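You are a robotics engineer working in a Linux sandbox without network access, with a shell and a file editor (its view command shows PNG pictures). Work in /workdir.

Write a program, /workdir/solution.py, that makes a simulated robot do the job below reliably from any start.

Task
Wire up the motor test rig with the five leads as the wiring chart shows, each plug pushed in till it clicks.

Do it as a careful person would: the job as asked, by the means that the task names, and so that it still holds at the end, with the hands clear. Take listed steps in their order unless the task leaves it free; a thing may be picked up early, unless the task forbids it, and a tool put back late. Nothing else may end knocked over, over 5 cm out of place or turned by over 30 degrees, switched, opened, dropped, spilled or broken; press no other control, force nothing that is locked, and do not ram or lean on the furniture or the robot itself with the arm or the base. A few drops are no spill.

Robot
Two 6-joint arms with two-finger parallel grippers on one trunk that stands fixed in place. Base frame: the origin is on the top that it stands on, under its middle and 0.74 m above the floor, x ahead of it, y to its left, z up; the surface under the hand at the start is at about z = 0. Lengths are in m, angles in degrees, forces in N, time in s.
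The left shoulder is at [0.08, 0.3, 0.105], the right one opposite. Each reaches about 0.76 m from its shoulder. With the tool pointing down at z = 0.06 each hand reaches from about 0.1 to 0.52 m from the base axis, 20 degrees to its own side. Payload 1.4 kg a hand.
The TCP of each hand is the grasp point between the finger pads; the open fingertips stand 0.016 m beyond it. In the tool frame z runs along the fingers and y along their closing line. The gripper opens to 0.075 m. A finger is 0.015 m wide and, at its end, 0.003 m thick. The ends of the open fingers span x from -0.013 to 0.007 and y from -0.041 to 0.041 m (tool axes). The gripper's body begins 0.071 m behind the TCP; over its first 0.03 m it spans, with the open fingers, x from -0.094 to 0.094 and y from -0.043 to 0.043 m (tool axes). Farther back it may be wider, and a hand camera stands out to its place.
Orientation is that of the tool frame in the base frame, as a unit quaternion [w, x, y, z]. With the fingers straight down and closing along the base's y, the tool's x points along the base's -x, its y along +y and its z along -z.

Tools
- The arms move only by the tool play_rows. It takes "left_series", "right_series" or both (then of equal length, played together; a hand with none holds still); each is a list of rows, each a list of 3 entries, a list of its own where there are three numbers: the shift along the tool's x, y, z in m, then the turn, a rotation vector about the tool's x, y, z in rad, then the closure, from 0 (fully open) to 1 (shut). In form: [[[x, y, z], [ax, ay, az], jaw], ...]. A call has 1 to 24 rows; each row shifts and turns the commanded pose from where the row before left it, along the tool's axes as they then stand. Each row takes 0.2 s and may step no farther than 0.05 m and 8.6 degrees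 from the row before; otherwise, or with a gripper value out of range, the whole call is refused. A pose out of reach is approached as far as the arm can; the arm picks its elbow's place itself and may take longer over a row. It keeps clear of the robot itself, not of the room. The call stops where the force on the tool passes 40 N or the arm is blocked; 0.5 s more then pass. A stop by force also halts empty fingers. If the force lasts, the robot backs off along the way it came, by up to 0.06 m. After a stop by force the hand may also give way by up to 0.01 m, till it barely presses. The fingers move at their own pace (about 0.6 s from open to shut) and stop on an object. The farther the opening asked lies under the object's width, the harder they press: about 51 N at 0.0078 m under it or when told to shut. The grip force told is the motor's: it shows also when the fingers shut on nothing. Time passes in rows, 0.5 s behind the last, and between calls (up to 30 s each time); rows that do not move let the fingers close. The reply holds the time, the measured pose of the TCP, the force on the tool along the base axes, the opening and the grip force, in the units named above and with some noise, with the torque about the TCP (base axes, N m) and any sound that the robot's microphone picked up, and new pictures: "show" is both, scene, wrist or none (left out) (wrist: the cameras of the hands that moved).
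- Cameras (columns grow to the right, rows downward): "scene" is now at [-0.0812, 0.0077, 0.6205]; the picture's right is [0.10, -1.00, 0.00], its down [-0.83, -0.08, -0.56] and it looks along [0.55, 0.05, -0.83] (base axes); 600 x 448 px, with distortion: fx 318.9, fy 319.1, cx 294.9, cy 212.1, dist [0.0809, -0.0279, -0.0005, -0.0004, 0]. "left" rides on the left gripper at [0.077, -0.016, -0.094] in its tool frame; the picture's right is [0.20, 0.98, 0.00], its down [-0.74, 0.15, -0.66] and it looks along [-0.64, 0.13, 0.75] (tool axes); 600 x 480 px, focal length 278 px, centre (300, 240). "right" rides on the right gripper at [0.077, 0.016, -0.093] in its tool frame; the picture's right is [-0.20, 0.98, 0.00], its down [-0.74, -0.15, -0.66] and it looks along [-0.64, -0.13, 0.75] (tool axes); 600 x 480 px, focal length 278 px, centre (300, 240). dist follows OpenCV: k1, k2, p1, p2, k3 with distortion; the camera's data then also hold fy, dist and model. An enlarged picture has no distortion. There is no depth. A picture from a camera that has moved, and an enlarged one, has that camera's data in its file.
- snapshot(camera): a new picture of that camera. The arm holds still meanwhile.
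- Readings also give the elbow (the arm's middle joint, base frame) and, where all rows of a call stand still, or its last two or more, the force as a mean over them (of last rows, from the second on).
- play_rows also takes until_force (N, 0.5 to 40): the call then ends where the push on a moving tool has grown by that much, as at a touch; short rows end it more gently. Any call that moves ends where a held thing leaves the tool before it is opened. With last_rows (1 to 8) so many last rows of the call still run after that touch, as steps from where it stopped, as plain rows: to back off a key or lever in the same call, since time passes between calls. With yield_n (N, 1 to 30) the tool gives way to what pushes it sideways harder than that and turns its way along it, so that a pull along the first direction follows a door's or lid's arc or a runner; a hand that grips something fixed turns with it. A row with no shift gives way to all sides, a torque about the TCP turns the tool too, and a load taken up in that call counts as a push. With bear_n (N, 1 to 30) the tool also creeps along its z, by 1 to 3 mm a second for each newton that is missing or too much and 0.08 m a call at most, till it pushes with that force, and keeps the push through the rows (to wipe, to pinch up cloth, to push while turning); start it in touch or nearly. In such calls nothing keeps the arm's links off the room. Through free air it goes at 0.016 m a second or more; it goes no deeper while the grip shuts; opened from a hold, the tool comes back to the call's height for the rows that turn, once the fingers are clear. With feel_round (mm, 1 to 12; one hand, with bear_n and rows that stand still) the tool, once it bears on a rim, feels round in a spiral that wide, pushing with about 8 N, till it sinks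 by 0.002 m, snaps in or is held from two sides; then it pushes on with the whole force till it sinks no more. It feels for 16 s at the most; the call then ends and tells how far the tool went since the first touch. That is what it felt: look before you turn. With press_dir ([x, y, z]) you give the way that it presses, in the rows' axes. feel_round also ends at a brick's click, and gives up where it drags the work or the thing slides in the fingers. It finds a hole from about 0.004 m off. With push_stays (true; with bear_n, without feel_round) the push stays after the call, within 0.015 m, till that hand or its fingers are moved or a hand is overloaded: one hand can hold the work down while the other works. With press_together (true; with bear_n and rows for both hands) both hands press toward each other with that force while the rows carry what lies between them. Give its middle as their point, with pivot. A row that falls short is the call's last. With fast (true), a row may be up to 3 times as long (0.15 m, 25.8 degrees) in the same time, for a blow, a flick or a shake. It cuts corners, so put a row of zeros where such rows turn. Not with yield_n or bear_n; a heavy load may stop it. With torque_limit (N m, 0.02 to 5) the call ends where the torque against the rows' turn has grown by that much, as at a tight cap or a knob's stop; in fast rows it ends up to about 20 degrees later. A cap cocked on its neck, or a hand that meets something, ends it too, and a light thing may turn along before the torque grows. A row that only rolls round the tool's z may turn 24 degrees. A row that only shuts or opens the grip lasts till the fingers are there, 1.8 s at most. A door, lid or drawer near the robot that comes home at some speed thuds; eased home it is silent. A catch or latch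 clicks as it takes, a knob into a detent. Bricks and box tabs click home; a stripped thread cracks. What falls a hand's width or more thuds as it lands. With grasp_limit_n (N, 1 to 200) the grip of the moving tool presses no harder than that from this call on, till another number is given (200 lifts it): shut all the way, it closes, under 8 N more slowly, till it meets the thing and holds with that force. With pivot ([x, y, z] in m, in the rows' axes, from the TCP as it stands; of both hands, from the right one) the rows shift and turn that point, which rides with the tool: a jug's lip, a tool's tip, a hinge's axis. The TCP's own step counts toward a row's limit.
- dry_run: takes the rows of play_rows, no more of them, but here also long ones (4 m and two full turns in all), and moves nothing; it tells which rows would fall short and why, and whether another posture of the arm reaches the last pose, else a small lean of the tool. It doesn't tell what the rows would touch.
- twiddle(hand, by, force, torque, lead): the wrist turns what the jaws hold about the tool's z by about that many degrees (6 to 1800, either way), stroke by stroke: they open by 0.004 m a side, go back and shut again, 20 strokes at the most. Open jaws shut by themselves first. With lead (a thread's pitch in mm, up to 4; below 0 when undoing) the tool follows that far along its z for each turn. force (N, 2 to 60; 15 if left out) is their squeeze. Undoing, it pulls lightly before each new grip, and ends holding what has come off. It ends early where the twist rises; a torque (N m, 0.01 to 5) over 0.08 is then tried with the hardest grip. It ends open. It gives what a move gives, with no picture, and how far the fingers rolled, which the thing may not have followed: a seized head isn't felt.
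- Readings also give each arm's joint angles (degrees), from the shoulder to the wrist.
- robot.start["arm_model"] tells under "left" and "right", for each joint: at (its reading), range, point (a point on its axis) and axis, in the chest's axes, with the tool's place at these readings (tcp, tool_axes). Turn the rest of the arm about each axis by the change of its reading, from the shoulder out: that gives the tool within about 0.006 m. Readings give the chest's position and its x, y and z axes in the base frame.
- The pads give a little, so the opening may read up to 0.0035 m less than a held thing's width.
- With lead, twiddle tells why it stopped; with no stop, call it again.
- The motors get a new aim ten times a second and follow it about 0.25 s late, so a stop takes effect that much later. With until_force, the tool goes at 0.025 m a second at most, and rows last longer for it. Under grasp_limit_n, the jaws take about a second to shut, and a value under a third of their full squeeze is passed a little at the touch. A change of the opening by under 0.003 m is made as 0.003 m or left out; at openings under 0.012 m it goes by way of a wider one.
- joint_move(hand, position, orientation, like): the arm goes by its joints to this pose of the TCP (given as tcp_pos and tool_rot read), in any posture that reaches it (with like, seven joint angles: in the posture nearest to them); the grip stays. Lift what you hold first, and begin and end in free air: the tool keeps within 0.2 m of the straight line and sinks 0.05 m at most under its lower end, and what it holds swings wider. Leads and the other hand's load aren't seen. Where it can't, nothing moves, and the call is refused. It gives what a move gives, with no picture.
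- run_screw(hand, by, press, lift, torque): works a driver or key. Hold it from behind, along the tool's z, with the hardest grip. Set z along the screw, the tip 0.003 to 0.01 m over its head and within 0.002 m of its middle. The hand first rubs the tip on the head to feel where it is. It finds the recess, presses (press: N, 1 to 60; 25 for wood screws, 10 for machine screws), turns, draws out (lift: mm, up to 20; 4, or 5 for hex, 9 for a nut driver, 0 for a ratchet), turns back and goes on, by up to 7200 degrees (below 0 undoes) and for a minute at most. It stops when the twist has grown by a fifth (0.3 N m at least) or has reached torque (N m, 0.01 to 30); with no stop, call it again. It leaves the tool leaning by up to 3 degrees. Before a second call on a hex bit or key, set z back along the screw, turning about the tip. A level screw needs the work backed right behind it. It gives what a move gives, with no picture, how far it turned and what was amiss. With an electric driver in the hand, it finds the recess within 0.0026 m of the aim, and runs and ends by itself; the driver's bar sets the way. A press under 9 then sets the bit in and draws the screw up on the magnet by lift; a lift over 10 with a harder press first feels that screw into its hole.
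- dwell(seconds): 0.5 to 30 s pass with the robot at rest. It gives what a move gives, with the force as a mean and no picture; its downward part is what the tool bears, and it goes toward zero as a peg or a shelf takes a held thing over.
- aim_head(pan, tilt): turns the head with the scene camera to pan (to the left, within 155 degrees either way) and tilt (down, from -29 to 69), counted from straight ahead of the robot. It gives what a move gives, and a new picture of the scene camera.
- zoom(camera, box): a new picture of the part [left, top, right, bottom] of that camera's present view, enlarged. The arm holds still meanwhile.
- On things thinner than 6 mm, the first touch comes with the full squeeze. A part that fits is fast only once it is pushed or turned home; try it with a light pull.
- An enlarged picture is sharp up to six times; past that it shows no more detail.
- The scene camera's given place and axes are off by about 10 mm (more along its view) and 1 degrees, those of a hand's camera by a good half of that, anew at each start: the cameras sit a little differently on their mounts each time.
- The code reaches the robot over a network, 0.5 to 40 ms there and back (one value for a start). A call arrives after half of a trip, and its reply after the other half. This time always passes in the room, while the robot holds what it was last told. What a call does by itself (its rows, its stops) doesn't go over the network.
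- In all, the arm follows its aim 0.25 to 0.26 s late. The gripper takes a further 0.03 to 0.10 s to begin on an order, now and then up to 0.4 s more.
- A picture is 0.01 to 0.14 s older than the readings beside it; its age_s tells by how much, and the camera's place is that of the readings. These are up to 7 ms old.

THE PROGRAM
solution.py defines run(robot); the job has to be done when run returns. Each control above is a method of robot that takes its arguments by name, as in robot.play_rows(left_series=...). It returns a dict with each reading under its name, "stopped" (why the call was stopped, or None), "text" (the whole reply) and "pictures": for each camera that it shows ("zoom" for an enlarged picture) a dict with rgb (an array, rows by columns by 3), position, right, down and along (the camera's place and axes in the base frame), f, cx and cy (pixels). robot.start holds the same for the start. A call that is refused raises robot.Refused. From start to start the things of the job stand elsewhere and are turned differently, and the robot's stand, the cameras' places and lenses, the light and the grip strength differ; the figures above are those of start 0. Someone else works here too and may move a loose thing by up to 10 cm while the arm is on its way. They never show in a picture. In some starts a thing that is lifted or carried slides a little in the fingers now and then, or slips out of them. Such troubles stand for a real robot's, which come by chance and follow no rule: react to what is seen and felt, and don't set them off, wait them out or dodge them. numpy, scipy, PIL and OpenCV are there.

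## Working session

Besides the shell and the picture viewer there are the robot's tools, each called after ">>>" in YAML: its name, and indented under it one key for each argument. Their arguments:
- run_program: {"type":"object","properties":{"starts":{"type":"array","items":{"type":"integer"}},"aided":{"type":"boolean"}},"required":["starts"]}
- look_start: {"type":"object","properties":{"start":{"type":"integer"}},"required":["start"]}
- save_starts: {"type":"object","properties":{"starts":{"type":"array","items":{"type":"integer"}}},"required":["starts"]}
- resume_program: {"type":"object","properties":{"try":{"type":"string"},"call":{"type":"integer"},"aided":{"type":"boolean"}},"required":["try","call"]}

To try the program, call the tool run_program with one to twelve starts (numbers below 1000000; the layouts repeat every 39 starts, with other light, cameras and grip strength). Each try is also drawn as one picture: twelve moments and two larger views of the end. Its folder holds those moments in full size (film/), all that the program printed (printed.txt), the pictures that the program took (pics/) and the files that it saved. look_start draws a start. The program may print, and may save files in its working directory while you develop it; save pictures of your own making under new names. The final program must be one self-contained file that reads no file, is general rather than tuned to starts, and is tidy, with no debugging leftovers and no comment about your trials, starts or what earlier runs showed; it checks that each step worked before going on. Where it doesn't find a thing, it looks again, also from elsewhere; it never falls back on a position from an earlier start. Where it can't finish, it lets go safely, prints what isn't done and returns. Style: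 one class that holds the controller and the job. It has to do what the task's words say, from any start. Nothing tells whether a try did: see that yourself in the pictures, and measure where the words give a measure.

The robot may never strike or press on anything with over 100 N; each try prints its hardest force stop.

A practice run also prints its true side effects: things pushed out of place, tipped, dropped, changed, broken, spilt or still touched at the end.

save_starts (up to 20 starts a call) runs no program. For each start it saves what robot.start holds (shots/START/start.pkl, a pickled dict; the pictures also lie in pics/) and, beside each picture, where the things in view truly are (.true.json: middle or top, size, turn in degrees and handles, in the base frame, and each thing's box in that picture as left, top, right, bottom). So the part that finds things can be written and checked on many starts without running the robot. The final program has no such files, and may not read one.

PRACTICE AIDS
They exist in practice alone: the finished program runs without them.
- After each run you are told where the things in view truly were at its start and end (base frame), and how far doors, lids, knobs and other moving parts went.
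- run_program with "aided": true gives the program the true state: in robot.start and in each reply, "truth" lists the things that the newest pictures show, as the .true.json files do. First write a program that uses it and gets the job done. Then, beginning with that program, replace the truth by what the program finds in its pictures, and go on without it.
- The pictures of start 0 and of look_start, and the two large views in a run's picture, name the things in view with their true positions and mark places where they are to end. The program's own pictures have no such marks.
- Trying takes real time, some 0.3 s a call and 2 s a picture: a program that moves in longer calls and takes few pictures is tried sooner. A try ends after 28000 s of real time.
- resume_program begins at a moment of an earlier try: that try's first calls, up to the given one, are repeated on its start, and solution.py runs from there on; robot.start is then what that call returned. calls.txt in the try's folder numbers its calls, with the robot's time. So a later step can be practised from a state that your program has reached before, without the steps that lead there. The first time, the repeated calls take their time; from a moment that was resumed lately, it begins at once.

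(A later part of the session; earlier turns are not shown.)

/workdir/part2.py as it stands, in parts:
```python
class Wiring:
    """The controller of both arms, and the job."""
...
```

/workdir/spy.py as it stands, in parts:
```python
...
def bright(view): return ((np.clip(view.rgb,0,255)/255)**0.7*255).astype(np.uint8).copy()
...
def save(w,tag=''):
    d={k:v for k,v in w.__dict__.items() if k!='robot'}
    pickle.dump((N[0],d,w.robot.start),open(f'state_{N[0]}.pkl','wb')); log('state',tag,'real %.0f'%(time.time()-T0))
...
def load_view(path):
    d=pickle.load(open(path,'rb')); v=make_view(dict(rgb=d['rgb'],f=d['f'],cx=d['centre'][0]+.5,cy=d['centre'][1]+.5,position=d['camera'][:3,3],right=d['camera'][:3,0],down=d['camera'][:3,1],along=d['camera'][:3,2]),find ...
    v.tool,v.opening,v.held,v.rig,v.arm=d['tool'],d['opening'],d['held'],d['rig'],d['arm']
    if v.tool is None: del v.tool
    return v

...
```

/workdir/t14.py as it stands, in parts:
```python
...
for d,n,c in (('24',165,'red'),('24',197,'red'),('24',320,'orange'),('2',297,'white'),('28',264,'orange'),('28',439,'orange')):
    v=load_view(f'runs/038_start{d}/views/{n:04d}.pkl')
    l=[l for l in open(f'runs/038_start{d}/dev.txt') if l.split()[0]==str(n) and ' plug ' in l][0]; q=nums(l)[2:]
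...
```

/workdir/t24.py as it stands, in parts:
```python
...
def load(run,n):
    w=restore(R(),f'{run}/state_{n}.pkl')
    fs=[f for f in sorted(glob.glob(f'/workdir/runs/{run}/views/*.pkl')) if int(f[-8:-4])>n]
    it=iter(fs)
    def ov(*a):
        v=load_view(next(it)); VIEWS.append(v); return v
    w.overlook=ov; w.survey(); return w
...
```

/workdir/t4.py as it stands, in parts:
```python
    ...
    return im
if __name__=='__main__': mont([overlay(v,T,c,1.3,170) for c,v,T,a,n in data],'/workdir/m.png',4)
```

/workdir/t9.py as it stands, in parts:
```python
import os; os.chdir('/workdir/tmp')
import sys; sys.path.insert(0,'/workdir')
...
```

```bash
cd /workdir && sed -n 331,664p part2.py
```

```text
    def choose_move(self, ends, waiting):
        """The best end, arm and grip. Only a plug that is held by its rear can go in; any other is just moved."""
        options = []
        for end in ends:
            lead, cords = end.lead, self.other_cords(end.lead)
            cost = 0 if waiting else self.upset(end) + abs(end.plug[1, 3] - SOCKETS[end.socket][0]) + 1.5 * on_edge(end.partner)
            tries = [t for t in lead.tries if np.linalg.norm(twist(t.plug, end.plug)[:2]) < 0.012]
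            for arm, grip in itertools.product(self.arms, GRIPS):
                direct = grip is REAR_GRIP and (waiting or self.serves(arm, end.socket) and not on_edge(end.plug))
                goal = end.plug[1, 3] if waiting else SOCKETS[end.socket][0]
                across = -arm.side * apply(self.floor, (end.plug[1, 3] + goal) / 2 * LEFT)[1]
                options.append((cost + across + 2 * crowding(end.plug, lead.colour, cords, grip)
                                + (0 if direct else 1.1 + 0.4 * lead.moves + 0.6 * grip.on_cord + 0.01 * GRIPS.index(grip))
                                + sum(0.55 * (t.grip.heel == grip.heel) + 0.25 * (t.arm is arm) for t in tries)
                                + sum(0.15 for t in lead.tries if t.arm is arm and t.socket == end.socket), end, arm, grip))
        for _, end, arm, grip in sorted(options, key=lambda option: option[0]):
            if self.can_go_down(arm, grip_pose(end.plug, end.lead.colour, grip), end.lead.colour):
                return end, arm, grip
        raise Setback(f"no arm can take a {ends[0].lead.colour} plug")

    def places_for(self, end):
        """Places on the bench for a plug, best first. It comes to lie pointing away from the bend of its cord."""
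        colour, bend = end.lead.colour, along(end.partner, [-BEND])[0]
        x, y = (grid.ravel() for grid in np.meshgrid(np.arange(-0.176, -0.03, 0.008), np.arange(-0.36, 0.27, 0.008)))
        yaw, stretch = np.arctan2(y - bend[1], x - bend[0]), np.hypot(x - bend[0], y - bend[1]) - 0.18
        places = np.tile(np.eye(4), (len(x), 1, 1))
        places[:, :3, :3] = turn(np.outer(yaw, UP))
        places[:, :3, 3] = np.stack([x, y, 0 * x + PLUGS[colour].body[2] / 2], 1)
        partner = apply(end.partner, np.outer(np.arange(-0.06, 0.01, 0.004), AHEAD))
        cords = np.vstack([self.other_cords(end.lead)[::2], partner])
        gap = np.concatenate([finger_gap(some, colour, cords) for some in np.array_split(places, 30)])
        earlier = list(itertools.takewhile(lambda lead: lead is not end.lead, self.order))
        cost = (2 * ramp(gap, 7 * MM, 0) + 1.5 * ramp(gap, 20 * MM, 6 * MM) + sum(2.5 * exposure(places, end, o) for o in earlier)
                + strain(places, end.partner) / 0.05 + crossing(places, end.partner, end.side) / 0.02
                + (stretch / np.where((stretch > 0) & (len(end.taken) == 1), 0.12, 0.06)) ** 2
                + (yaw / (55 * DEG)) ** 2 + ((x + 0.065) / 0.09) ** 2 + abs(y - SOCKETS[end.socket][0]) / 0.3
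                + bool(earlier) * (((y - end.plug[1, 3]) / 0.04) ** 2 + 0.5 * ramp(end.plug[0, 3] - x, 0, 0.04))
                + sum(0.5 * ramp(np.hypot(x - t.plug[0, 3], y - t.plug[1, 3]), 0.03, 0.01) for t in end.lead.tries))
        for _ in range(20):
            k = cost.argmin()
            yield places[k]
            cost[np.hypot(x - x[k], y - y[k]) < 0.018] = np.inf

    def drop_off(self, arm):
        """The tool's pose for leaving the held plug where it can be taken again. One on its edge is to tip over."""
        held, fallback = arm.held, None
        rolls = np.array((-48, 48) if held.standing else (0,))[::1 if held.end.lead.moves % 4 < 2 else -1] * DEG
        places = list(self.places_for(held.end))
        unturned = [pose(turn(heading(held.end.plug) * UP), place[:3, 3]) for place in places]
        for place, roll in itertools.product(places + unturned, rolls):
            tool = shift(abs(roll) * 0.011 * UP) @ place @ pose(turn(roll * AHEAD)) @ grip_pose(np.eye(4), held.colour, held.grip)
            if apply(tool, hand_points(0.03))[:, 2].min() > -6 * MM and self.can_go_down(arm, tool, held.colour):
                if any(self.serves(other, held.end.socket) and self.can_go_down(
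                        other, grip_pose(place, held.colour), held.colour, 25 * MM) for other in self.arms):
                    return tool
                fallback = tool if fallback is None else fallback
        return fallback

    # Fetching a plug

    def sight_plug(self, arm, plug, colour):
        """Finds a lying plug with the hand's camera, near where it is expected."""
        view, sigma = self.look(arm, apply(plug, MIDDLE), 2.5), (6, 6, 6, 8, 6, 12)
        bench = shift(0.02 * arm.rig[:3, 0]) @ arm.rig
        spots = [spot for _, spot in spot_plugs(view, bench, colour, apply(inverse(bench) @ plug, MIDDLE), 0.06)
                 if np.linalg.norm(twist(spot, plug)[:2]) < 0.03 and spot[:3, 0] @ plug[:3, 0] > 0.7]
        fits = [fit_spot(view, spot, colour, sigma, (4, 3, 2, 1.5, 1, 0.7)) for spot in spots]
        best = max(fits + [best_fit(view, plug, colour, sigma, 0.012)],
                   key=lambda fit: fit.agree - abs((inverse(plug) @ fit.pose)[1, 3]) / 0.08)
        if best.agree < 0.45:
            raise Setback(f"the {colour} plug is not where it was")
        return upright(best.pose, colour)

    def follow_plug(self, arm, plug, colour):
        view, sigma = self.look(arm, apply(plug, MIDDLE), 4), (4, 4, 4, 3, 3, 4)
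        fit = best_fit(view, plug, colour, sigma, 0.01)
        if PLUGS[colour] is not ROUND and fit.agree < 0.7:
            other = best_fit(view, toppled(plug, colour), colour, (4, 4, 4, 10, 3, 4), 0.01)
            fit = other if other.agree > fit.agree + 0.15 else fit
        if fit.agree < 0.4:
            raise Setback(f"the {colour} plug is not where it was")
        return upright(fit.pose, colour)

    def fetch(self, arm, end, grip):
        """Takes a plug, whose pose in the rig's frame is known roughly, and lifts it off the bench."""
        colour = end.lead.colour
        end.lead.tries.append(Record(plug=end.plug, socket=end.socket, arm=arm, grip=grip))
        end.lead.plugs = []
        arm.jaw = float(1 - (PLUGS[colour].body[1] + LEEWAY) / FULL_OPENING)
        self.go(arm, *(self.placed(arm, shift(z * UP) @ grip_pose(end.plug, colour, grip)) for z in (0.13, 0.06)))
        self.expect_rig(arm)
        plug = self.sight_plug(arm, arm.rig @ end.plug, colour)
        self.go(arm, shift(0.014 * UP) @ grip_pose(plug, colour, grip))
        plug = self.follow_plug(arm, plug, colour)
        for z in (0, -1.5 * MM):
            self.go(arm, shift(z * UP) @ grip_pose(plug, colour, grip), step=0.01)
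            plug = self.follow_plug(arm, plug, colour)
            short = arm.tool[2, 3] - grip_pose(plug, colour, grip)[2, 3]
            if short < 2 * MM:
                break
            if short > 8 * MM and arm.force[2] > 5:
                raise Setback(f"the hand does not get down to the {colour} plug")
        self.set_opening(arm, 0)
        if abs(arm.opening + 1.5 * MM - (5 * MM if grip.on_cord else section(plug, colour)[0])) > 2.2 * MM:
            raise Setback(f"the fingers did not close on the {colour} plug")
        arm.held = Record(end=end, colour=colour, grip=grip, pose=inverse(arm.tool) @ plug, deeper=np.zeros(3),
                          standing=on_edge(plug) and not grip.on_cord)
        error = twist(self.placed(arm, end.plug), plug)[:3]
        arm.offset = arm.offset + 0.5 * error * (np.linalg.norm(error) < 0.012)
        nose = apply(self.whereabouts(arm, plug), nose_of(colour))
        back, rise = np.clip(nose[0] + 0.055, 0, 0.04) * -arm.rig[:3, 0], 0.015 * (nose[2] < 0.025) * UP
        self.go(arm, shift(0.6 * back + rise) @ arm.tool, shift(back + 0.055 * UP) @ arm.tool, step=0.025)

    def check_hold(self, arm):
        """Measures how the plug sits between the fingers."""
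        held = arm.held
        view = self.look(arm, apply(arm.tool @ held.pose, MIDDLE), 4.5)
        axis = unit(held.pose[:3, 0] * (1, 0, 1))
        start = pose(np.array([axis, LEFT, np.cross(axis, LEFT)]).T, (held.pose[:3, 3] - held.deeper) * (1, 0, 1))
        fit = best_fit(view, view.tool @ start, held.colour, (3, 0.5, 3, 0.7, 4, 0.7))
        if fit.agree < 0.5:
            raise Setback(f"the {held.colour} plug is not seen between the fingers")
        held.pose = shift(held.deeper) @ inverse(view.tool) @ fit.pose

    def deepen(self, arm, by):
        """Takes the held plug to be farther along the camera's line of sight, on which pictures tell little."""
        ray = unit(apply(arm.held.pose, nose_of(arm.held.colour)) - arm.mount[:3, 3])
        arm.held.deeper = arm.held.deeper + by * ray
        arm.held.pose = shift(by * ray) @ arm.held.pose

    def way_out(self, arm):
        """A pose of the rig's frame that takes the held plug up and clear of the boxes' sides."""
        now = self.whereabouts(arm, arm.tool)
        return shift((min(-0.06 - now[0, 3], 0), 0, max(0.08 - now[2, 3], 0))) @ now

    def lay_down(self, arm):
        """Lays the held plug down in a good place on the bench."""
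        arm.held.end.lead.moves += 1
        tool = self.drop_off(arm)
        if tool is not None:
            path = [self.way_out(arm), shift(0.06 * UP) @ tool, shift(3 * MM * UP) @ tool]
            self.go(arm, *(self.placed(arm, tool) for tool in path), step=0.03)
        self.let_go(arm)

    def let_go(self, arm):
        arm.held = None
        self.set_opening(arm, arm.opening + LEEWAY)
        self.go(arm, shift(0.035 * UP - 0.008 * AHEAD) @ arm.tool)

    # Plugging in

    def tool_for(self, arm, socket, tip):
        """The tool's pose that holds the plug straight, with its tip at this offset from the socket's mouth."""
        return arm.rig @ seat_of(socket) @ shift(tip - nose_of(arm.held.colour)) @ inverse(arm.held.pose)

    def tip_of(self, arm, socket):
        return apply(inverse(arm.rig @ seat_of(socket)) @ arm.tool @ arm.held.pose, nose_of(arm.held.colour))

    def tip_jacobian(self, arm):
        """How the joints move the held plug's tip, in the rig's axes, and how they turn it."""
        tool, jacobian = forward(arm.chain, arm.joints)
        lever = tool[:3, :3] @ apply(arm.held.pose, nose_of(arm.held.colour))
        return np.vstack([arm.rig[:3, :3].T @ (jacobian[:3] + np.cross(jacobian[3:].T, lever).T), jacobian[3:]])

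    def bear(self, arm, steps):
        """Plays steps: a tool pose, a forward force at the tip, and the way (1 or -1) that the tip is to go.

        The joints are springs, so each is aimed beyond its place by what it needs to give that force.
        """
        jacobian = self.tip_jacobian(arm)
        onward, joints, aims = np.linalg.solve(jacobian, np.eye(6)[0]), arm.joints, []
        for tool, force, way in steps:
            before, (joints, _) = joints, joints_for(arm.chain, tool, joints)
            friction = np.tanh((joints - before + way * onward * MM) / (0.1 * DEG)) * arm.lag
            aims.append(forward(arm.chain, joints + arm.sag + friction + force * jacobian[0] / STIFFNESS)[0])
        self.play(arm, aims)

    def touch(self, arm, socket, spot):
        """Sets the nose lightly on the box's face at a spot, and returns where it came to rest."""
        self.go(arm, self.tool_for(arm, socket, spot - 17 * MM * AHEAD))
        self.track_rig(arm, socket, 2, (4, 0.7), 0.012)
        self.check_hold(arm)
        if self.room(inverse(arm.rig) @ self.tool_for(arm, socket, nose_of(arm.held.colour)), arm.opening) < MM:
            raise Setback(f"the {arm.held.colour} plug sits too far back in the fingers")
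        self.go(arm, self.tool_for(arm, socket, spot - 7 * MM * AHEAD))
        self.track_rig(arm, socket, 2, (2, 0.7), 0.008)
        self.bear(arm, [(self.tool_for(arm, socket, spot + x * MM * AHEAD), force, 1)
                        for x, force in ((-3, 0), (-1, 0), (0, 0), (0.5, 1), (0.5, 2), (0.5, 2))])
        self.track_rig(arm, socket, 2, (2, 0.7), 0.008)
        self.deepen(arm, np.clip(-self.tip_of(arm, socket)[0], -4 * MM, 4 * MM))
        return self.tip_of(arm, socket)

    def enter(self, arm, socket, spot):
        """Brings the nose into the socket's mouth, aiming anew by what it missed."""
        trim = np.zeros(3)
        for _ in range(5):
            miss = (self.touch(arm, socket, spot + trim) - spot) * (0, 1, 1)
            if np.linalg.norm(miss) < 1.7 * MM:
                return True
            trim -= 0.4 * np.clip(miss, -3 * MM, 3 * MM)
            self.back_out(arm)
        return False

    def push(self, arm, socket):
        """Pushes straight on in ever harder strokes, till the plug clicks. Gives up if the nose is not in the hole."""
        anchor, axis = self.tool_for(arm, socket, np.zeros(3)), arm.rig[:3, 0]
        start = apply(anchor @ arm.held.pose, nose_of(arm.held.colour))
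        self.heard = ""
        for forces in STROKES:
            depth = (apply(arm.tool @ arm.held.pose, nose_of(arm.held.colour)) - start) @ axis
            try:
                self.bear(arm, [(shift(axis * (depth + MM)) @ anchor, force, 1) for force in forces])
                if not self.clicked():
                    self.track_rig(arm, socket, 2, (3, 0.7), 0.008)
            except Setback as setback:
                if self.clicked() or "blocked" in str(setback):
                    break
                raise
            tip = self.tip_of(arm, socket)
            if self.clicked() or tip[0] < (min(max(forces), 17) - 14) * 0.15 * MM or np.hypot(*tip[1:]) > 3 * MM:
                break
        return self.clicked()

    def clicked(self):
        return "snap" in self.heard or "click" in self.heard

    def back_out(self, arm):
        tool, axis = arm.tool, arm.rig[:3, 0]
        self.bear(arm, [(shift(-k * MM * axis) @ tool, 0, -1) for k in (0, 0, 2, 5, 9, 14, 20, 26)])

    def carry(self, arm, end):
        """Brings the held plug before its socket. It goes high over its partner, so that the cord turns over freely."""
        seat, start = seat_of(end.socket), self.way_out(arm)
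        ys = start[1, 3], end.partner[1, 3], (end.partner[1, 3] + seat[1, 3]) / 2
        arch = [shift((-0.07, y, 0.14)) for y in ys] if crossing(seat, end.partner, end.side) > ABREAST else []
        plugs = arch + [seat @ shift(tip - nose_of(end.lead.colour)) for tip in np.array([(-50, 0, 35), (-42, 0, 15)]) * MM]
        self.go(arm, *(self.placed(arm, tool) for tool in [start] + [plug @ inverse(arm.held.pose) for plug in plugs]))

    def plug_in(self, arm, end):
        socket = end.socket
        self.check_hold(arm)
        self.carry(arm, end)
        self.locate_rig(arm, socket, 0.4)
        for spot in np.array([(0, 0, 0.5), (0, 0, 1.5), (0, 0, -0.7), (0, 0, 0.5)]) * MM:
            if self.enter(arm, socket, spot):
                if self.push(arm, socket):
                    self.seated.add(socket)
                    arm.held = None
                    self.play(arm, [forward(arm.chain, arm.joints + arm.sag)[0]] * 2)
                    return self.let_go(arm)
                self.back_out(arm)
        raise Setback(f"the {arm.held.colour} plug does not go into {socket}")

    # The job

    def prepare(self, pan):
        """Gets to know both arms' cameras and where the rig stands."""
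        for arm in self.arms:
            self.reset_aim(arm, hand_pose((0.3, arm.side * 0.29, 0.15), 0, 5 * DEG))
            self.calibrate_camera(arm)
            self.park(arm)
        picture = self.call("aim_head", pan=pan, tilt=57)["pictures"]["scene"]
        self.scene = make_view(picture, find_white(picture["rgb"][220:340, 160:440]))
        self.find_rig()
        for arm, socket in zip(self.arms, ("tester A", "tester SENSOR")):
            self.go(arm, self.placed(arm, seat_of(socket) @ hand_pose((-0.08, 0, 0.07), 0, 20 * DEG)))
            self.locate_rig(arm, socket, 1.0)
            self.park(arm)

    def advance(self, lead):
        """Does a lead's next step: one plug goes into its socket, or to a better place on the bench."""
        count = len(self.open_sockets(lead.colour))
        self.search(lead)
        if len(lead.plugs) < count:
            raise Setback(f"a {lead.colour} plug is not in sight")
        end, arm, grip = self.choose_move(self.ends_of(lead), waiting=False)
        self.fetch(arm, end, grip)
        if grip is REAR_GRIP and self.serves(arm, end.socket) and not arm.held.standing:
            self.plug_in(arm, end)
            lead.tries, lead.moves = [], 0
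        else:
            self.lay_down(arm)

    def make_way(self, ends):
        """Moves one of these plugs to where it can wait for its turn."""
        lead = ends[0].lead
        lead.shifts += 1
        end, arm, grip = self.choose_move([end for end in ends if end.lead is lead], waiting=True)
        self.fetch(arm, end, grip)
        self.lay_down(arm)
        lead.tries, lead.moves = [], 0

    def clear_away(self, arm):
        """Lays down what the hand still holds, and takes the hand out of the way."""
        if arm.held and arm.opening > 2 * MM:
            plug = self.whereabouts(arm, arm.tool @ arm.held.pose)
            if plug[0, 3] > -0.025 and abs(plug[2, 3] - SOCKET_Z) < 0.012:
                self.attempt(self.back_out, arm)
            self.attempt(self.lay_down, arm)
        if arm.held or arm.opening < PLUGS["red"].body[1] or arm.tool[2, 3] < 0.04:
            self.attempt(self.let_go, arm)
        if not self.attempt(self.park, arm):
            self.attempt(self.park, arm)

    def attempt(self, action, *arguments):
        try:
            action(*arguments)
        except (Setback, ValueError) as setback:
            print(setback)
            return False
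        return True

    def unfinished(self):
        return [lead for lead in self.leads if self.open_sockets(lead.colour) and lead.setbacks < 8]

    def step(self):
        """Does the step that the latest survey calls for."""
        ends = self.endangered(self.plan(self.unfinished()))
        if ends:
            self.make_way(ends)
        else:
            self.order[0].setbacks += not self.attempt(self.advance, self.order[0])

    def run(self):
        if any(self.attempt(self.prepare, pan) for pan in (0, 8, -8)):
            for _ in range(45):
                if self.attempt(self.survey):
                    if not self.unfinished():
                        break
                    self.attempt(self.step)
                for arm in self.arms:
                    self.clear_away(arm)
        if self.open_sockets():
            print("not plugged in:", ", ".join(self.open_sockets()))
```

```bash
cd /workdir && cat spy.py && cat full.py && cat solution.py && cat ed.py && cat cl.sh
```

```text
"""dev only: logs what job.py does"""
import sys,glob,pickle,functools,time,os
import numpy as np, cv2
from PIL import Image
import job
from job import *
np.set_printoptions(precision=1,suppress=True,linewidth=220)
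_f=open('dev.txt','w'); T0=time.time(); N=[0]; PIC=[0]
def log(*a): print(f'{N[0]:4d}',*a,file=_f,flush=True)
def eul(T): return Rotation.from_matrix(T[:3,:3]).as_euler('xyz',degrees=True)
def show(T): return f'{T[:3,3]*1e3}{eul(T)}'
class Spy:
    def __init__(s,robot): s._r=robot; s.start=robot.start; s.Refused=robot.Refused; s.last=robot.start
    def __getattr__(s,name):
        def call(**k):
            o=getattr(s._r,name)(**k); N[0]+=1
            if 'left_tcp_pos' in o: s.last=o
            known=('every row','left hand would','right hand would','time:','left_','right_','chest','head','left joints','right joints','taken','stops so far','row ','the last pose','another posture','no posture')
            extra=[l for l in o['text'].split('\n') if not l.startswith(known) and 'times; it has' not in l and l]
            if extra: log('   #',extra)
            return o
        return call
def wrap(owner,name,after):
    fn=getattr(owner,name)
    @functools.wraps(fn)
    def w(*a,**k):
        r=fn(*a,**k); after(r,*a,**k); return r
    setattr(owner,name,w)
def keep(tag,im):
    os.makedirs('dbg',exist_ok=True); Image.fromarray(im).save(f'dbg/{N[0]:04d}_{tag}.jpg',quality=88)
def bright(view): return ((np.clip(view.rgb,0,255)/255)**0.7*255).astype(np.uint8).copy()
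def dots(im,m,T):
    for p,w,q in zip(pixels(m.view,T,m.points),m.weight,m.found):
        p,q=(tuple(int(c) for c in np.clip(a,-1e3,2e3)*16) for a in (p,q))
        cv2.circle(im,p,14,(0,255,0) if w>0 else (255,0,255),-1,cv2.LINE_AA,4)
        if w>0: cv2.line(im,p,q,(0,255,255),1,cv2.LINE_AA,4)
def after_plug(r,view,start,colour,*a):
    if hasattr(view,'tool'):
        log('    plug',colour,'%.2f'%r.agree,show(r.pose),'in grip',show(grip_pose(np.eye(4),colour)@inverse(view.tool)@r.pose))
        im=bright(view)
        if r.marks: dots(im,r.marks,r.pose)
        keep('plug',im)
def after_rig(r,views,*a):
    if hasattr(views[0],'tool'):
        log('    rig',show(r.pose),'rims',''.join(sorted(s[0]+s.split()[1][0] for s in r.rims)),'labels',''.join(sorted(s[0]+s.split()[1][0] for s in r.labels)))
        im=bright(views[0])
        for m in r.edges+r.words: dots(im,m,r.pose)
        keep('rig',im)
wrap(job,'best_fit',after_plug); wrap(job,'fit_rig',after_rig)
wrap(Wiring,'calibrate_camera',lambda r,s,arm:log('mount',arm.name,arm.mount[:3,3]*1e3,turn_of(arm.correction[:3,:3])/DEG))
wrap(Wiring,'find_rig',lambda r,s:log('scene rig',show(s.rig)))
wrap(Wiring,'go',lambda r,s,arm,*p,**k:log('  go',arm.name,p[-1][:3,3]*1e3,'miss',twist(p[-1],arm.tool)*([1e3]*3+[57.3]*3),'F',arm.force,'w %.1f'%(arm.opening*1e3)))
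def save(w,tag=''):
    d={k:v for k,v in w.__dict__.items() if k!='robot'}
    pickle.dump((N[0],d,w.robot.start),open(f'state_{N[0]}.pkl','wb')); log('state',tag,'real %.0f'%(time.time()-T0))
def restore(robot,path):
    w=Wiring.__new__(Wiring); N[0],d,start=pickle.load(open('/workdir/runs/'+path,'rb')); w.__dict__.update(d)
    w.robot=Spy(robot); w.robot.start=start
    for a in w.arms:
        if a.held and not hasattr(a.held,'deeper'): a.held.deeper=np.zeros(3)
    return w
def keep_view(r,s,arm,*a):
    os.makedirs('views',exist_ok=True)
    pickle.dump(dict(rgb=r.rgb.astype(np.uint8),f=r.f,centre=r.centre,camera=r.camera,tool=r.tool,opening=r.opening,held=arm.held,rig=arm.rig,arm=arm.name,white=r.white),open(f'views/{N[0]:04d}.pkl','wb'))
wrap(Wiring,'look',keep_view)
def load_view(path):
    d=pickle.load(open(path,'rb')); v=make_view(dict(rgb=d['rgb'],f=d['f'],cx=d['centre'][0]+.5,cy=d['centre'][1]+.5,position=d['camera'][:3,3],right=d['camera'][:3,0],down=d['camera'][:3,1],along=d['camera'][:3,2]),find_white(pickle.load(open([f for f in sorted(glob.glob(os.path.dirname(path)+'/*.pkl'))][0 if d['arm']=='left' else 2],'rb'))['rgb'][:200]) if d.get('white') is None else d['white'])
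    v.tool,v.opening,v.held,v.rig,v.arm=d['tool'],d['opening'],d['held'],d['rig'],d['arm']
    if v.tool is None: del v.tool
    return v

def before(owner,name,fn0):
    fn=getattr(owner,name)
    @functools.wraps(fn)
    def w(*a,**k):
        fn0(*a,**k); return fn(*a,**k)
    setattr(owner,name,w)
def tiplog(tag):
    def f(r,s,arm,socket,*a):
        if arm.held:
            T=inverse(arm.rig@seat_of(socket))@arm.tool@arm.held.pose
            log('   '+tag,socket,np.round(s.tip_of(arm,socket)*1e3,2).tolist(),eul(T),'F',arm.force)
    return f
wrap(Wiring,'track_rig',tiplog('tip'))
wrap(Wiring,'push',lambda r,s,arm,socket:log('PUSH',socket,r,'F',arm.force))
def short(p): return '(%.0f,%.0f,%.0f°%s)'%(p[0,3]*1e3,p[1,3]*1e3,heading(p)/DEG,' EDGE' if on_edge(p) else '')
BGR=dict(yellow=(255,230,0),orange=(255,130,0),white=(255,255,255),blue=(60,120,255),red=(255,0,0))
def after_survey(r,s):
    log('SURVEY seated',len(s.seated),' '.join(l.colour[0]+''.join(short(p)+'%.1f'%crowding(p,l.colour,s.other_cords(l)) for p in l.plugs) for l in s.leads if l.plugs))
    x,y=np.meshgrid(np.arange(0.07,-0.3,-MM),np.arange(0.38,-0.42,-MM),indexing='ij'); im=np.zeros((*x.shape,3),np.float32)
    for v in (VIEWS[0],VIEWS[2],VIEWS[1]):
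        uv=pixels(v,s.rig,np.stack([x,y,0*x+0.004],-1)); ok=in_picture(v,uv); im[ok]=sample(v.rgb,uv)[ok]
    im=((np.clip(im,0,255)/255)**0.75*255).astype(np.uint8); tr=im//4
    P=lambda p:(int((0.38-p[1])*1e3),int((0.07-p[0])*1e3))
    for l in s.leads:
        for p in l.trace:
            u,v=P(p)
            if 0<=v<tr.shape[0] and 0<=u<tr.shape[1]: tr[v,u]=BGR[l.colour]
        for p in l.plugs: a,b=along(p,[-0.026,0.012]); cv2.arrowedLine(tr,P(a),P(b),(0,255,0),1,cv2.LINE_AA,tipLength=.3)
    for lo,hi in s.clutter: cv2.rectangle(tr,P(lo),P(hi),(255,0,255),1)
    cv2.putText(im,str(N[0]),(5,20),0,.7,(255,255,255),2); keep('top',im); keep('trace',tr)
wrap(Wiring,'survey',after_survey)
wrap(Wiring,'look_closer',lambda r,s,l:log('CLOSER',l.colour,[short(p) for p in l.plugs]))
wrap(Wiring,'inspect',lambda r,s,k:r and log('  inspect',k,'%.1f'%(r[0][0,3]*1e3)))
wrap(Wiring,'sight_plug',lambda r,s,arm,plug,*a:log('   sight off',twist(plug,r)*([1e3]*3+[57.3]*3)))
before(Wiring,'fetch',lambda s,arm,end,grip:log('FETCH',arm.name,end.lead.colour,short(end.plug),'grip %.0f %d %.0f'%(grip.heel*1e3,grip.way,grip.tilt/DEG),'to',end.socket))
wrap(Wiring,'drop_off',lambda r,s,arm:log('LAY',arm.name,r is not None and short(r@inverse(grip_pose(np.eye(4),arm.held.colour,arm.held.grip)))))
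before(Wiring,'plug_in',lambda s,arm,end:(log('PLUG IN',arm.name,end.socket,'flip' if crossing(seat_of(end.socket),end.partner,end.side)>ABREAST else ''),save(s)))
wrap(Wiring,'locate_rig',lambda r,s,arm,*a:log('   offset',arm.name,arm.offset*1e3,turn_of(arm.skew)/DEG))
before(Wiring,'survey',lambda s:(save(s),VIEWS.clear()))
job.print=lambda *a:log('PRINT',*a)
VIEWS=[]
def keep_scene(r,s,*a):
    VIEWS.extend([r][:len(VIEWS)<3]); os.makedirs('views',exist_ok=True)
    pickle.dump(dict(rgb=r.rgb.astype(np.uint8),f=r.f,centre=r.centre,camera=r.camera,tool=None,opening=0,held=None,rig=s.rig,arm='scene',white=r.white),open(f'views/{N[0]:04d}.pkl','wb'))
wrap(Wiring,'overlook',keep_scene)
def truth(w,*names):
    o=w.robot.snapshot(camera='scene'); o2=w.robot.snapshot(camera='left')
    seen=[]
    for r in (o,o2):
        T=r['truth']; T=T if isinstance(T,list) else sum(T.values(),[])
        for t in T:
            s=str({k:t[k] for k in t if k in('name','centre','size','yaw','tilt','foot_top_z','top','middle')})
            if any(n in t['name'] for n in names) and s not in seen: seen.append(s); log('   TRUTH',s)

wrap(Wiring,'touch',lambda r,s,arm,socket,start:log('  TOUCH',np.round(start*1e3,1).tolist(),np.round(r*1e3,2).tolist(),'deeper %.1f'%(1e3*np.linalg.norm(arm.held.deeper)*np.sign(arm.held.deeper[2]))))
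def where(w,arm,colour):
    r=w.robot.snapshot(camera=arm.name); T=r['truth']; T=T if isinstance(T,list) else sum(T.values(),[])
    c=[t for t in T if t['name']==colour+' plug']; p=apply(arm.tool@arm.held.pose,(-0.008,0,0))
    if not c: return None
    t=min(c,key=lambda t:np.linalg.norm(p-t['centre'])); return t['centre'],t['yaw'],t['tilt'],t['foot_top_z']

before(Wiring,'make_way',lambda s,ends:log('MAKEWAY for',s.order[0].colour))
wrap(Wiring,'plan',lambda r,s,leads:log('  plan',''.join(l.colour[0] for l in s.order)))
def final(w):
    import resource; log('RSS',resource.getrusage(resource.RUSAGE_SELF).ru_maxrss//1000)
import sys; sys.path.insert(0,'/workdir')
from spy import *
def run(robot):
    w=Wiring(Spy(robot)); w.run(); final(w); print('seated',len(w.seated),'calls',N[0],'setbacks',sum(l.setbacks for l in w.leads))
import sys; sys.path.insert(0,'/workdir')
from spy import *
def run(robot):
    w=Wiring(Spy(robot))
    for arm in w.arms: w.reset_aim(arm,hand_pose((0.27,arm.side*0.47,0.2),arm.side*30*DEG,25*DEG))
    p=w.call("aim_head",pan=0,tilt=57)["pictures"]["scene"]; w.scene=make_view(p,find_white(p["rgb"][220:340,160:440])); w.find_rig(); w.survey(); out=[]
    for l in w.leads:
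        for k,plug in enumerate(l.plugs):
            if (l.colour,k) in (('orange',0),('orange',1),('blue',0),('red',0)):
                w.overlook(apply(w.rig@plug,-0.11*AHEAD),5); out.append((l.colour,k,plug,N[0]))
    pickle.dump(out,open('legs.pkl','wb'))
class Ed:
    def __init__(s,f): s.f=f; s.p=open(f).read()
    def rep(s,a,b):
        assert s.p.count(a)==1,(s.p.count(a),a); s.p=s.p.replace(a,b)
    def between(s,a,b,new):
        i=s.p.index(a); j=s.p.index(b,i) if b else len(s.p); s.p=s.p[:i]+new+s.p[j:]
    def save(s):
        open(s.f,'w').write(s.p); open('job.py','w').write(open('part1.py').read()+open('part2.py').read())
#!/bin/bash
# compact log of each run dir
for d in "$@"; do echo "== $d"; grep -E "FETCH|PRINT|LAY|MAKEWAY|heard: [^s]|PLUG IN.*flip|Traceback" $d/dev.txt | sed -E 's/ grip -24 1 30//; s/FETCH //; s/left /L /; s/right /R /; s/tester /t/; s/motor /m/; s/supply /s/; s/ to / /; s/^ *[0-9]+ PLUG IN.*flip/flip/; s/^ *[0-9]+ MAKEWAY for .*/WAY/; s/^ *[0-9]+ LAY . />/; s/PRINT (the )?/!/; s/SENSOR/S/; s/OUTPUT/O/; s/POWER/P/; s/(white|blue|orange|red|yellow) \(/\1(/; s/hite\(|lue\(|range\(|ed\(|ellow\(/(/; s/°//' | cut -c1-${W:-64} | head -${H:-40} | tr '\n' '|' | tr -s ' '; echo; done
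```

```bash
cd /workdir && cat >> part2.py <<'EOF'


def run(robot):
    Wiring(robot).run()
EOF
cat part1.py part2.py > job.py && cp job.py solution.py && python3 -c "import solution" && sed -n 347,625p part1.py
```

```text
def learn_labels(views, rig):
    """Cuts the lettering over each socket out of the views; a word is kept whole and in three parts."""
    labels = []
    for socket, (y, _) in SOCKETS.items():
        view = min(views, key=lambda v: np.linalg.norm(pixels(v, rig, on_face(y, LABEL_Z)) - (300, 224)))
        if plug_for(socket) is ROUND:
            cuts = [(y, (5.5 * MM, 5.5 * MM), True, True)]
        else:
            cuts = [(y, (13.5 * MM, 4.5 * MM), True, False)]
            cuts += [(y + k * 7.5 * MM, (4.5 * MM, 4 * MM), False, True) for k in (-1, 0, 1)]
        for at, half, coarse, fine in cuts:
            patch = cv2.GaussianBlur(face_patch(view, rig, at, LABEL_Z, half)[0], (0, 0), 0.8)
            labels.append(Record(socket=socket, y=at, half=np.array(half), patch=patch, coarse=coarse, fine=fine))
    return labels


def match_label(view, rig, label, search):
    """How well a label matches at each offset within the search range."""
    patch, inside = face_patch(view, rig, label.y, LABEL_Z, label.half + search)
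    if not inside.any():
        return None
    patch = cv2.GaussianBlur(patch, (0, 0), 1.5)
    size = label.patch.shape[::-1]
    spread = cv2.blur(patch ** 2, size) - cv2.blur(patch, size) ** 2
    valid = (cv2.blur(inside.astype(np.float32), size) > 0.99) & (spread > 25)
    a, b = size[1] // 2, size[0] // 2
    return cv2.matchTemplate(patch, label.patch, cv2.TM_CCOEFF_NORMED) * valid[a:-a, b:-b]


def peaks_of(score, least, size=21):
    rows, columns = np.nonzero((score > least) & (score == cv2.dilate(score, np.ones((size, size)))))
    return sorted(zip(score[rows, columns], rows, columns), reverse=True)


def landmark_candidates(view, rig, labels, rims, reach):
    """Spots on the front plane that look like a rim or a label: (model place, seen place, score), as y + iz."""
    found = []
    for label in labels:
        score = match_label(view, rig, label, reach) if label.coarse else None
        for value, row, column in peaks_of(score, 0.55)[:3] if score is not None else ():
            at = complex(label.y, LABEL_Z)
            found.append((at, at + complex(column - len(score) // 2, row - len(score) // 2) * TEXEL, value))
    step, middle = 0.4 * MM, complex(-0.035, SOCKET_Z)
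    flat, inside = face_patch(view, rig, middle.real, middle.imag, (0.225 + reach, reach + 6 * MM), step)
    flat = cv2.GaussianBlur(flat, (0, 0), 0.7)
    valid = inside & (cv2.blur(flat ** 2, (21, 15)) - cv2.blur(flat, (21, 15)) ** 2 > 9)
    for plug in (ROUND, POWER, SENSOR):
        a, b = plug.rim
        best = np.zeros_like(flat)
        for sy, sz in ((1, 1), (0.9, 0.86), (1.1, 1.14)):
            ny, nz = int((a + 3 * MM) / step), int((b + 2.6 * MM) / step)
            ty, tz = np.meshgrid(np.arange(-ny, ny + 1) * step / sy, np.arange(-nz, nz + 1) * step / sz)
            away = np.hypot(ty, tz) - a if plug is ROUND else np.maximum(abs(ty) - a, abs(tz) - b)
            template = np.exp(-0.5 * (away / (0.55 * MM)) ** 2) - 0.15 * (away < 0)
            score = cv2.matchTemplate(flat, template.astype(np.float32), cv2.TM_CCOEFF_NORMED)
            best = np.maximum(best, np.pad(score, ((nz, nz), (ny, ny))))
        for value, row, column in peaks_of(best * valid, 0.5)[:10]:
            seen = middle + complex(column - flat.shape[1] // 2, row - flat.shape[0] // 2) * step
            places = [complex(SOCKETS[s][0], SOCKET_Z) for s in rims if plug_for(s) is plug]
            found += [(at, seen, value) for at in places if abs(at - seen) < 1.4 * reach]
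    return found


def match_landmarks(view, rig, labels, rims, reach):
    """The largest set of landmark candidates that fit the rig's layout together, as marks."""
    found = landmark_candidates(view, rig, labels, rims, reach)
    if len(found) < 2:
        return None
    model, seen, score = (np.array(column) for column in zip(*found))
    best, chosen = 0.0, None
    for i, j in itertools.combinations(range(len(found)), 2):
        span = model[j] - model[i]
        if not 0 < abs(span) < 0.16:
            continue
        gain = (seen[j] - seen[i]) / span
        if not 0.8 < abs(gain) < 1.25 or abs(np.angle(gain)) > 10 * DEG:
            continue
        far = np.minimum(abs(model - model[i]), abs(model - model[j]))
        off = abs(seen[i] + gain * (model - model[i]) - seen) / np.minimum(2 * MM + 0.06 * far, 7 * MM)
        hit = off < 1
        total = ((score - 0.3) * (1 - 0.3 * off ** 2))[hit].sum() - 0.15 * (abs(seen[i] - model[i]) / reach) ** 2
        if total > best:
            best, chosen = total, hit
    if chosen is None:
        return None
    points, spots = (on_face(c[chosen].real, c[chosen].imag) for c in (model, seen))
    return point_marks(view, points, pixels(view, rig, spots), np.ones(len(points)), np.zeros(len(points)))


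def label_marks(view, rig, labels, search):
    """Measures the labels near where they are expected."""
    rows = []
    for label in labels:
        score = match_label(view, rig, label, search + 2 * TEXEL) if label.fine else None
        if score is None or score.max() < 0.7:
            continue
        row, column = np.unravel_index(score.argmax(), score.shape)
        offsets = (np.arange(len(score)) - len(score) // 2) * TEXEL
        (dy, dz), heights = best_peak(np.array([score[row], score[:, column]]), offsets)
        if heights.all():
            found = pixels(view, rig, on_face(label.y + dy, LABEL_Z + dz))
            rows.append((on_face(label.y, LABEL_Z), found, 2 + 14 * ramp(score.max(), 0.75, 0.92), label.socket))
    return point_marks(view, *(np.array(column) for column in zip(*rows))) if rows else None


def rim_outline(plug):
    """Points along a socket's bright rim in the (y, z) plane, and the tangents there."""
    a, b = plug.rim
    if plug is ROUND:
        angle = np.arange(20) * np.pi / 10
        ring = np.stack([np.cos(angle), np.sin(angle)], 1)
        return a * ring, ring[:, ::-1] * [-1, 1]
    long = [(y, side * b) for side in (-1, 1) for y in np.linspace(-a + 1.5 * MM, a - 1.5 * MM, 6)]
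    short = [(side * a, z) for side in (-1, 1) for z in np.linspace(-b + 1.5 * MM, b - 1.5 * MM, 4)]
    return np.array(long + short), np.array([(1.0, 0.0)] * len(long) + [(0.0, 1.0)] * len(short))


def edge_marks(view, rig, rims, search):
    """Measures the open sockets' rims and the boxes' lower edges near where they are expected."""
    points, tangents, owner = [], [], []
    for socket in rims:
        outline, tangent = rim_outline(plug_for(socket))
        points.append(on_face(*(outline + [SOCKETS[socket][0], SOCKET_Z]).T))
        tangents.append(on_face(*tangent.T))
        owner += [socket] * len(outline)
    for low, high in BOXES[:, :, 1]:
        ys = np.arange(low + 5 * MM, high - 5 * MM, 4 * MM)
        points.append(on_face(ys, FOOT) + FOOT * AHEAD)
        tangents.append(np.tile(LEFT, (len(ys), 1)))
        owner += ["foot"] * len(ys)
    points, tangents, owner = np.vstack(points), np.vstack(tangents), np.array(owner)
    cam = apply(view.to_camera @ rig, points)
    uv = project(view, cam)
    keep = in_picture(view, uv, 5) & (cam[:, 2] > 0.04)
    if keep.sum() < 8:
        return None
    points, tangents, owner, cam, uv = (a[keep] for a in (points, tangents, owner, cam, uv))
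    normals = unit(pixels(view, rig, points + MM * tangents) - uv)[:, ::-1] * [-1, 1]
    below = pixels(view, rig, points - MM * UP) - uv
    normals *= np.where((normals * below).sum(1) < 0, -1, 1)[:, None]
    scale = view.f / np.median(cam[:, 2])
    width = max(1.5, 0.9 * RIM_WIDTH * scale)
    offsets = np.linspace(-1, 1, 25) * max(search * scale, 1.5)
    line = uv[:, None] + offsets[:, None] * normals[:, None]
    pale = cv2.GaussianBlur(view.pale, (0, 0), 0.4 * width)
    red = cv2.GaussianBlur(np.log(view.rgb[..., 0] + 20), (0, 0), 0.8)
    middle, before, after = (sample(pale, line + k * width * normals[:, None]) for k in (0, -1, 1))
    ridge = np.where(middle > np.maximum(before, after), (middle - 0.5 * (before + after)) / (middle + 15), 0)
    step = sample(red, line + normals[:, None]) - sample(red, line - normals[:, None])
    foot = owner == "foot"
    offset, strength = best_peak(np.where(foot[:, None], step, ridge), offsets)
    good = strength > np.where(foot, 0.12, 0.08)
    for socket in rims:
        good[owner == socket] &= good[owner == socket].sum() >= 11
    return Record(view=view, points=points, normals=normals, found=uv + offset[:, None] * normals,
                  weight=good * np.where(foot, 0.5, 3.0), owner=owner)


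def refine_rig(views, start, labels, rims, pivot, sigma, delta):
    """The rig's pose from the edges and labels near a guess, with the rims and labels that confirm it."""
    for search, tolerance in ((3 * MM, 6), (1.5 * MM, 2), (1.2 * MM, 1), (0.8 * MM, 0.8)):
        rig = nudged(start, pivot, delta)
        edges = [m for m in (edge_marks(view, rig, rims, search) for view in views) if m]
        words = [m for m in (label_marks(view, rig, labels, search) for view in views) if m]
        delta = solve_pose(edges + words, start, pivot, sigma, delta, tolerance)
    good_rims = {s for m in edges for s in rims if ((m.owner == s) & (m.weight > 0) & (abs(m.miss) < 0.9)).sum() >= 12}
    good_labels = {str(s) for m in words for s in m.owner[::2][abs(m.miss).reshape(-1, 2).max(1) < 1.5]}
    support = sum((m.weight * (abs(m.miss) < 1)).sum() for m in edges + words)
    return Record(pose=nudged(start, pivot, delta), rims=good_rims, labels=good_labels, support=support,
                  edges=edges, words=words)


def fit_rig(views, start, labels, rims, pivot, sigma, reach):
    """The better of two fits: from the expected pose, and from the landmarks found within reach of it."""
    delta = np.zeros(6)
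    marks = [m for m in (match_landmarks(view, start, labels, rims, reach) for view in views) if m]
    for tolerance in (300, 10, 3):
        delta = solve_pose(marks, start, pivot, sigma, delta, tolerance)
    return max((refine_rig(views, start, labels, rims, pivot, sigma, guess) for guess in (delta, np.zeros(6))),
               key=lambda fit: fit.support)


# Finding plugs

def lathe(*rings):
    angle = np.arange(32) * np.pi / 16
    return np.vstack([np.stack([x + 0 * angle, r * np.cos(angle), r * np.sin(angle)], 1) for x, r in rings])


def block(back, front, width, height, radius=0.0):
    signs = np.array(list(itertools.product((-1, 1), repeat=3)))
    ways = unit(np.array(list(itertools.product((0, 1), repeat=3))[1:], float))
    corner = np.array([front - back, width, height]) / 2 - radius + radius * ways
    return (signs[:, None] * corner).reshape(-1, 3) + [(front + back) / 2, 0, 0]


def plug_parts(colour):
    """Convex parts of a plug, from the cord to the nose, each with the look of its surface."""
    (length, width, height), nose = PLUGS[colour].body, PLUGS[colour].nose - 0.7 * MM * AHEAD
    end, root = (-length - 7.1 * MM, 3.22 * MM) if PLUGS[colour] is ROUND else (-length - 9.2 * MM, 3.41 * MM)
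    parts = [(lathe((end - 12 * MM, 2.6 * MM), (end, 2.1 * MM)), "cord"),
             (lathe((end, 2.4 * MM), (-length, root)), "rubber")]
    if PLUGS[colour] is ROUND:
        radius, pin, chamfer = width / 2, nose[1] / 2, 1.5 * MM
        return parts + [(lathe((-length, radius - chamfer), (chamfer - length, radius)), "bevel"),
                        (lathe((chamfer - length, radius), (0, radius)), colour),
                        (lathe((0, pin), (nose[0] - MM, pin), (nose[0], pin - MM)), "brass")]
    ribs = [block(x - 0.45 * MM, x + 0.45 * MM, width + 0.26 * MM, height + 0.26 * MM)
            for x in np.array([2.45, 5.45, 8.45]) * MM - length]
    return parts + [(p, colour) for p in (block(-length, 0, width, height, 1.1 * MM), *ribs, block(0, *nose))]


def hull_of(view, frame, vertices):
    uv = pixels(view, frame, vertices)
    order = cv2.convexHull(uv.astype(np.float32), returnPoints=False)[:, 0]
    order = order[np.linalg.norm(np.roll(uv[order], -1, 0) - uv[order], axis=1) > 1e-3]
    edges = np.roll(uv[order], -1, 0) - uv[order]
    normals = unit(edges[:, ::-1] * [1, -1])
    normals *= np.sign(((uv[order] - uv.mean(0)) * normals).sum())
    return Record(vertices=vertices[order], uv=uv[order], normals=normals, lengths=np.linalg.norm(edges, axis=1))


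def outside(hull, uv):
    """Distance in pixels by which points lie outside a convex outline (below 0: inside)."""
    return (uv @ hull.normals.T - (hull.uv * hull.normals).sum(1)).max(-1)


def behind_fingers(view, points):
    """Which points (base frame) the fingers hide from the hand's camera, or all but hide."""
    eye, points = (apply(inverse(view.tool), p) for p in (view.camera[:3, 3], points))
    hidden = ((abs(points[:, 1]) > view.opening / 2 - 0.2 * MM) & (points[:, 0] < HEEL[0] + MM)
              & (points[:, 2] < HEEL[2] + MM) & (points[:, 0] - points[:, 2] > -22 * MM))
    for x in (HEEL[0], 0.0):
        at = eye + (points - eye) * np.minimum((x + 0.5 * MM - eye[0]) / (points[:, :1] - eye[0]), 1)
        beside = abs(at[:, 1]) - view.opening / 2
        thick = 4 * MM + 0.25 * (HEEL[2] - at[:, 2])
        hidden |= (at[:, 0] < HEEL[0] + MM) & (at[:, 2] < HEEL[2] + MM) & (beside > -0.8 * MM) & (beside < thick)
    return hidden


def edge_gate(inner, outer, white, look, colour):
    """How well the colours on both sides of an edge suit the outline of a plug's part."""
    if look == "rubber":
        dark, light = ((side / white).max(-1) + 0.03 for side in (inner, outer))
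        return ramp(light / dark, 1.1, 1.5) * ramp(dark, 0.65, 0.48)
    own, other = (likeness(side, white, colour if look == "bevel" else look) for side in (inner, outer))
    gate = np.maximum(ramp(own - other, 0.1, 0.5), ramp(own, 0.3, 0.7) * (0.5 if look == "bevel" else 0.15))
    if look == "white":
        gate = np.maximum(gate, 0.6 * ramp(likeness(inner, white, "grey") - likeness(outer, white, "grey"), 0.2, 0.6))
    return gate


def plug_marks(view, plug, colour, search):
    """Measures a plug's visible outline near where it is expected."""
    parts = plug_parts(colour)
    hulls = [hull_of(view, plug, vertices) for vertices, _ in parts]
    from_behind = (inverse(plug) @ view.camera)[0, 3] < -14 * MM
    scale = view.f / max((view.to_camera @ plug)[2, 3], 0.03)
    spacing, gap = max(1.5, 0.7 * MM * scale), max(1.5, 0.35 * MM * scale)
    offsets = np.linspace(-1, 1, 25) * max(search * scale, 1.5)
    out = []
    for i, (hull, (_, look)) in enumerate(zip(hulls, parts)):
        if look == "cord":
            continue
        run = np.concatenate([[0], np.cumsum(hull.lengths)])
        at = np.arange(0.5 * spacing, run[-1], spacing)
        k = np.searchsorted(run, at, side="right") - 1
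        share = ((at - run[k]) / hull.lengths[k])[:, None]
        points = hull.vertices[k] * (1 - share) + np.roll(hull.vertices, -1, 0)[k] * share
        uv, normals = pixels(view, plug, points), hull.normals[k]
        keep = in_picture(view, uv, 4)
        for j, (other, (_, other_look)) in enumerate(zip(hulls, parts)):
            if j != i and (other_look == look or (j < i) == from_behind):
                keep &= outside(other, uv + 0.5 * gap * normals) > (0 if other_look == look else 0.6 * gap)
        if hasattr(view, "tool"):
            keep &= ~behind_fingers(view, apply(plug, points))
        if not keep.any():
```

>>> run_program:
  starts: [71]

```text
start 71: the program ran to its end; ended at 503 s after 479 calls; force stops 0; side effects: none; picture: runs/046_start71/film.png
truly, at the start (base frame, m): yellow lead middle [0.173, 0.285, 0.003]; yellow plug middle [0.26, 0.333, 0.006], turned -76.0 degrees; yellow plug middle [0.273, 0.283, 0.006], turned -76.0 degrees; orange lead middle [0.26, 0.252, 0.003]; orange plug middle [0.355, 0.293, 0.006], turned -107.0 degrees; orange plug middle [0.34, 0.243, 0.006], turned -107.0 degrees; white lead middle [0.211, 0.092, 0.004]; white plug middle [0.298, 0.133, 0.005], turned -71.0 degrees; white plug middle [0.314, 0.083, 0.005], turned -71.0 degrees; blue lead middle [0.156, 0.09, 0.003]; blue plug middle [0.256, 0.095, 0.006], turned -102.0 degrees; blue plug middle [0.245, 0.044, 0.006], turned -102.0 degrees; red lead middle [0.254, -0.187, 0.003]; red plug middle [0.342, -0.14, 0.006], turned -78.0 degrees; red plug middle [0.354, -0.191, 0.006], turned -78.0 degrees; scrap tray middle [0.357, -0.32, 0.015], turned -90.0 degrees
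truly, at the end (base frame, m): yellow lead middle [0.29, 0.284, 0.018]; yellow plug middle [0.384, 0.335, 0.036], turned -90.0 degrees; yellow plug middle [0.384, 0.232, 0.036], turned -90.0 degrees; orange lead middle [0.321, 0.031, 0.025]; orange plug middle [0.384, -0.072, 0.036], turned -90.0 degrees; orange plug middle [0.384, 0.143, 0.036], turned -90.0 degrees; white lead middle [0.292, 0.079, 0.017]; white plug middle [0.384, 0.11, 0.036], turned -90.0 degrees; white plug middle [0.384, 0.018, 0.036], turned -90.0 degrees; blue lead middle [0.33, 0.088, 0.025]; blue plug middle [0.383, 0.199, 0.035], turned -91.0 degrees; blue plug middle [0.384, -0.016, 0.036], turned -90.0 degrees; red lead middle [0.309, 0.06, 0.03]; red plug middle [0.384, -0.044, 0.036], turned -90.0 degrees; red plug middle [0.384, 0.171, 0.036], turned -90.0 degrees; wheel nut middle [0.347, -0.5, 0.094], turned -90.0 degrees
the white plug is not seen between the fingers
```

```bash
cd /workdir && cat > t25.py <<'EOF'
import sys,pickle,glob; sys.path.insert(0,'/workdir')
import os; os.chdir('/workdir/tmp')
from spy import *
ims=[]
for s in sys.argv[1:]:
    d=f'/workdir/runs/045_start{s}'
    for colour,k,plug,n in pickle.load(open(d+'/legs.pkl','rb')):
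        if (colour,k) in (('orange',0),):
            v=load_view(f'{d}/views/{n:04d}.pkl'); im=bright(v); cv2.putText(im,f'{s} {colour}{k}',(5,20),0,.7,(255,255,255),2); ims.append(im)
while len(ims)%3: ims.append(0*ims[0])
Image.fromarray(np.vstack([np.hstack(ims[i:i+3]) for i in range(0,len(ims),3)])).save('/workdir/m.png')
EOF
python3 t25.py 57 62 43 51 66 68 61 49 72
```

```text
(no output)
```

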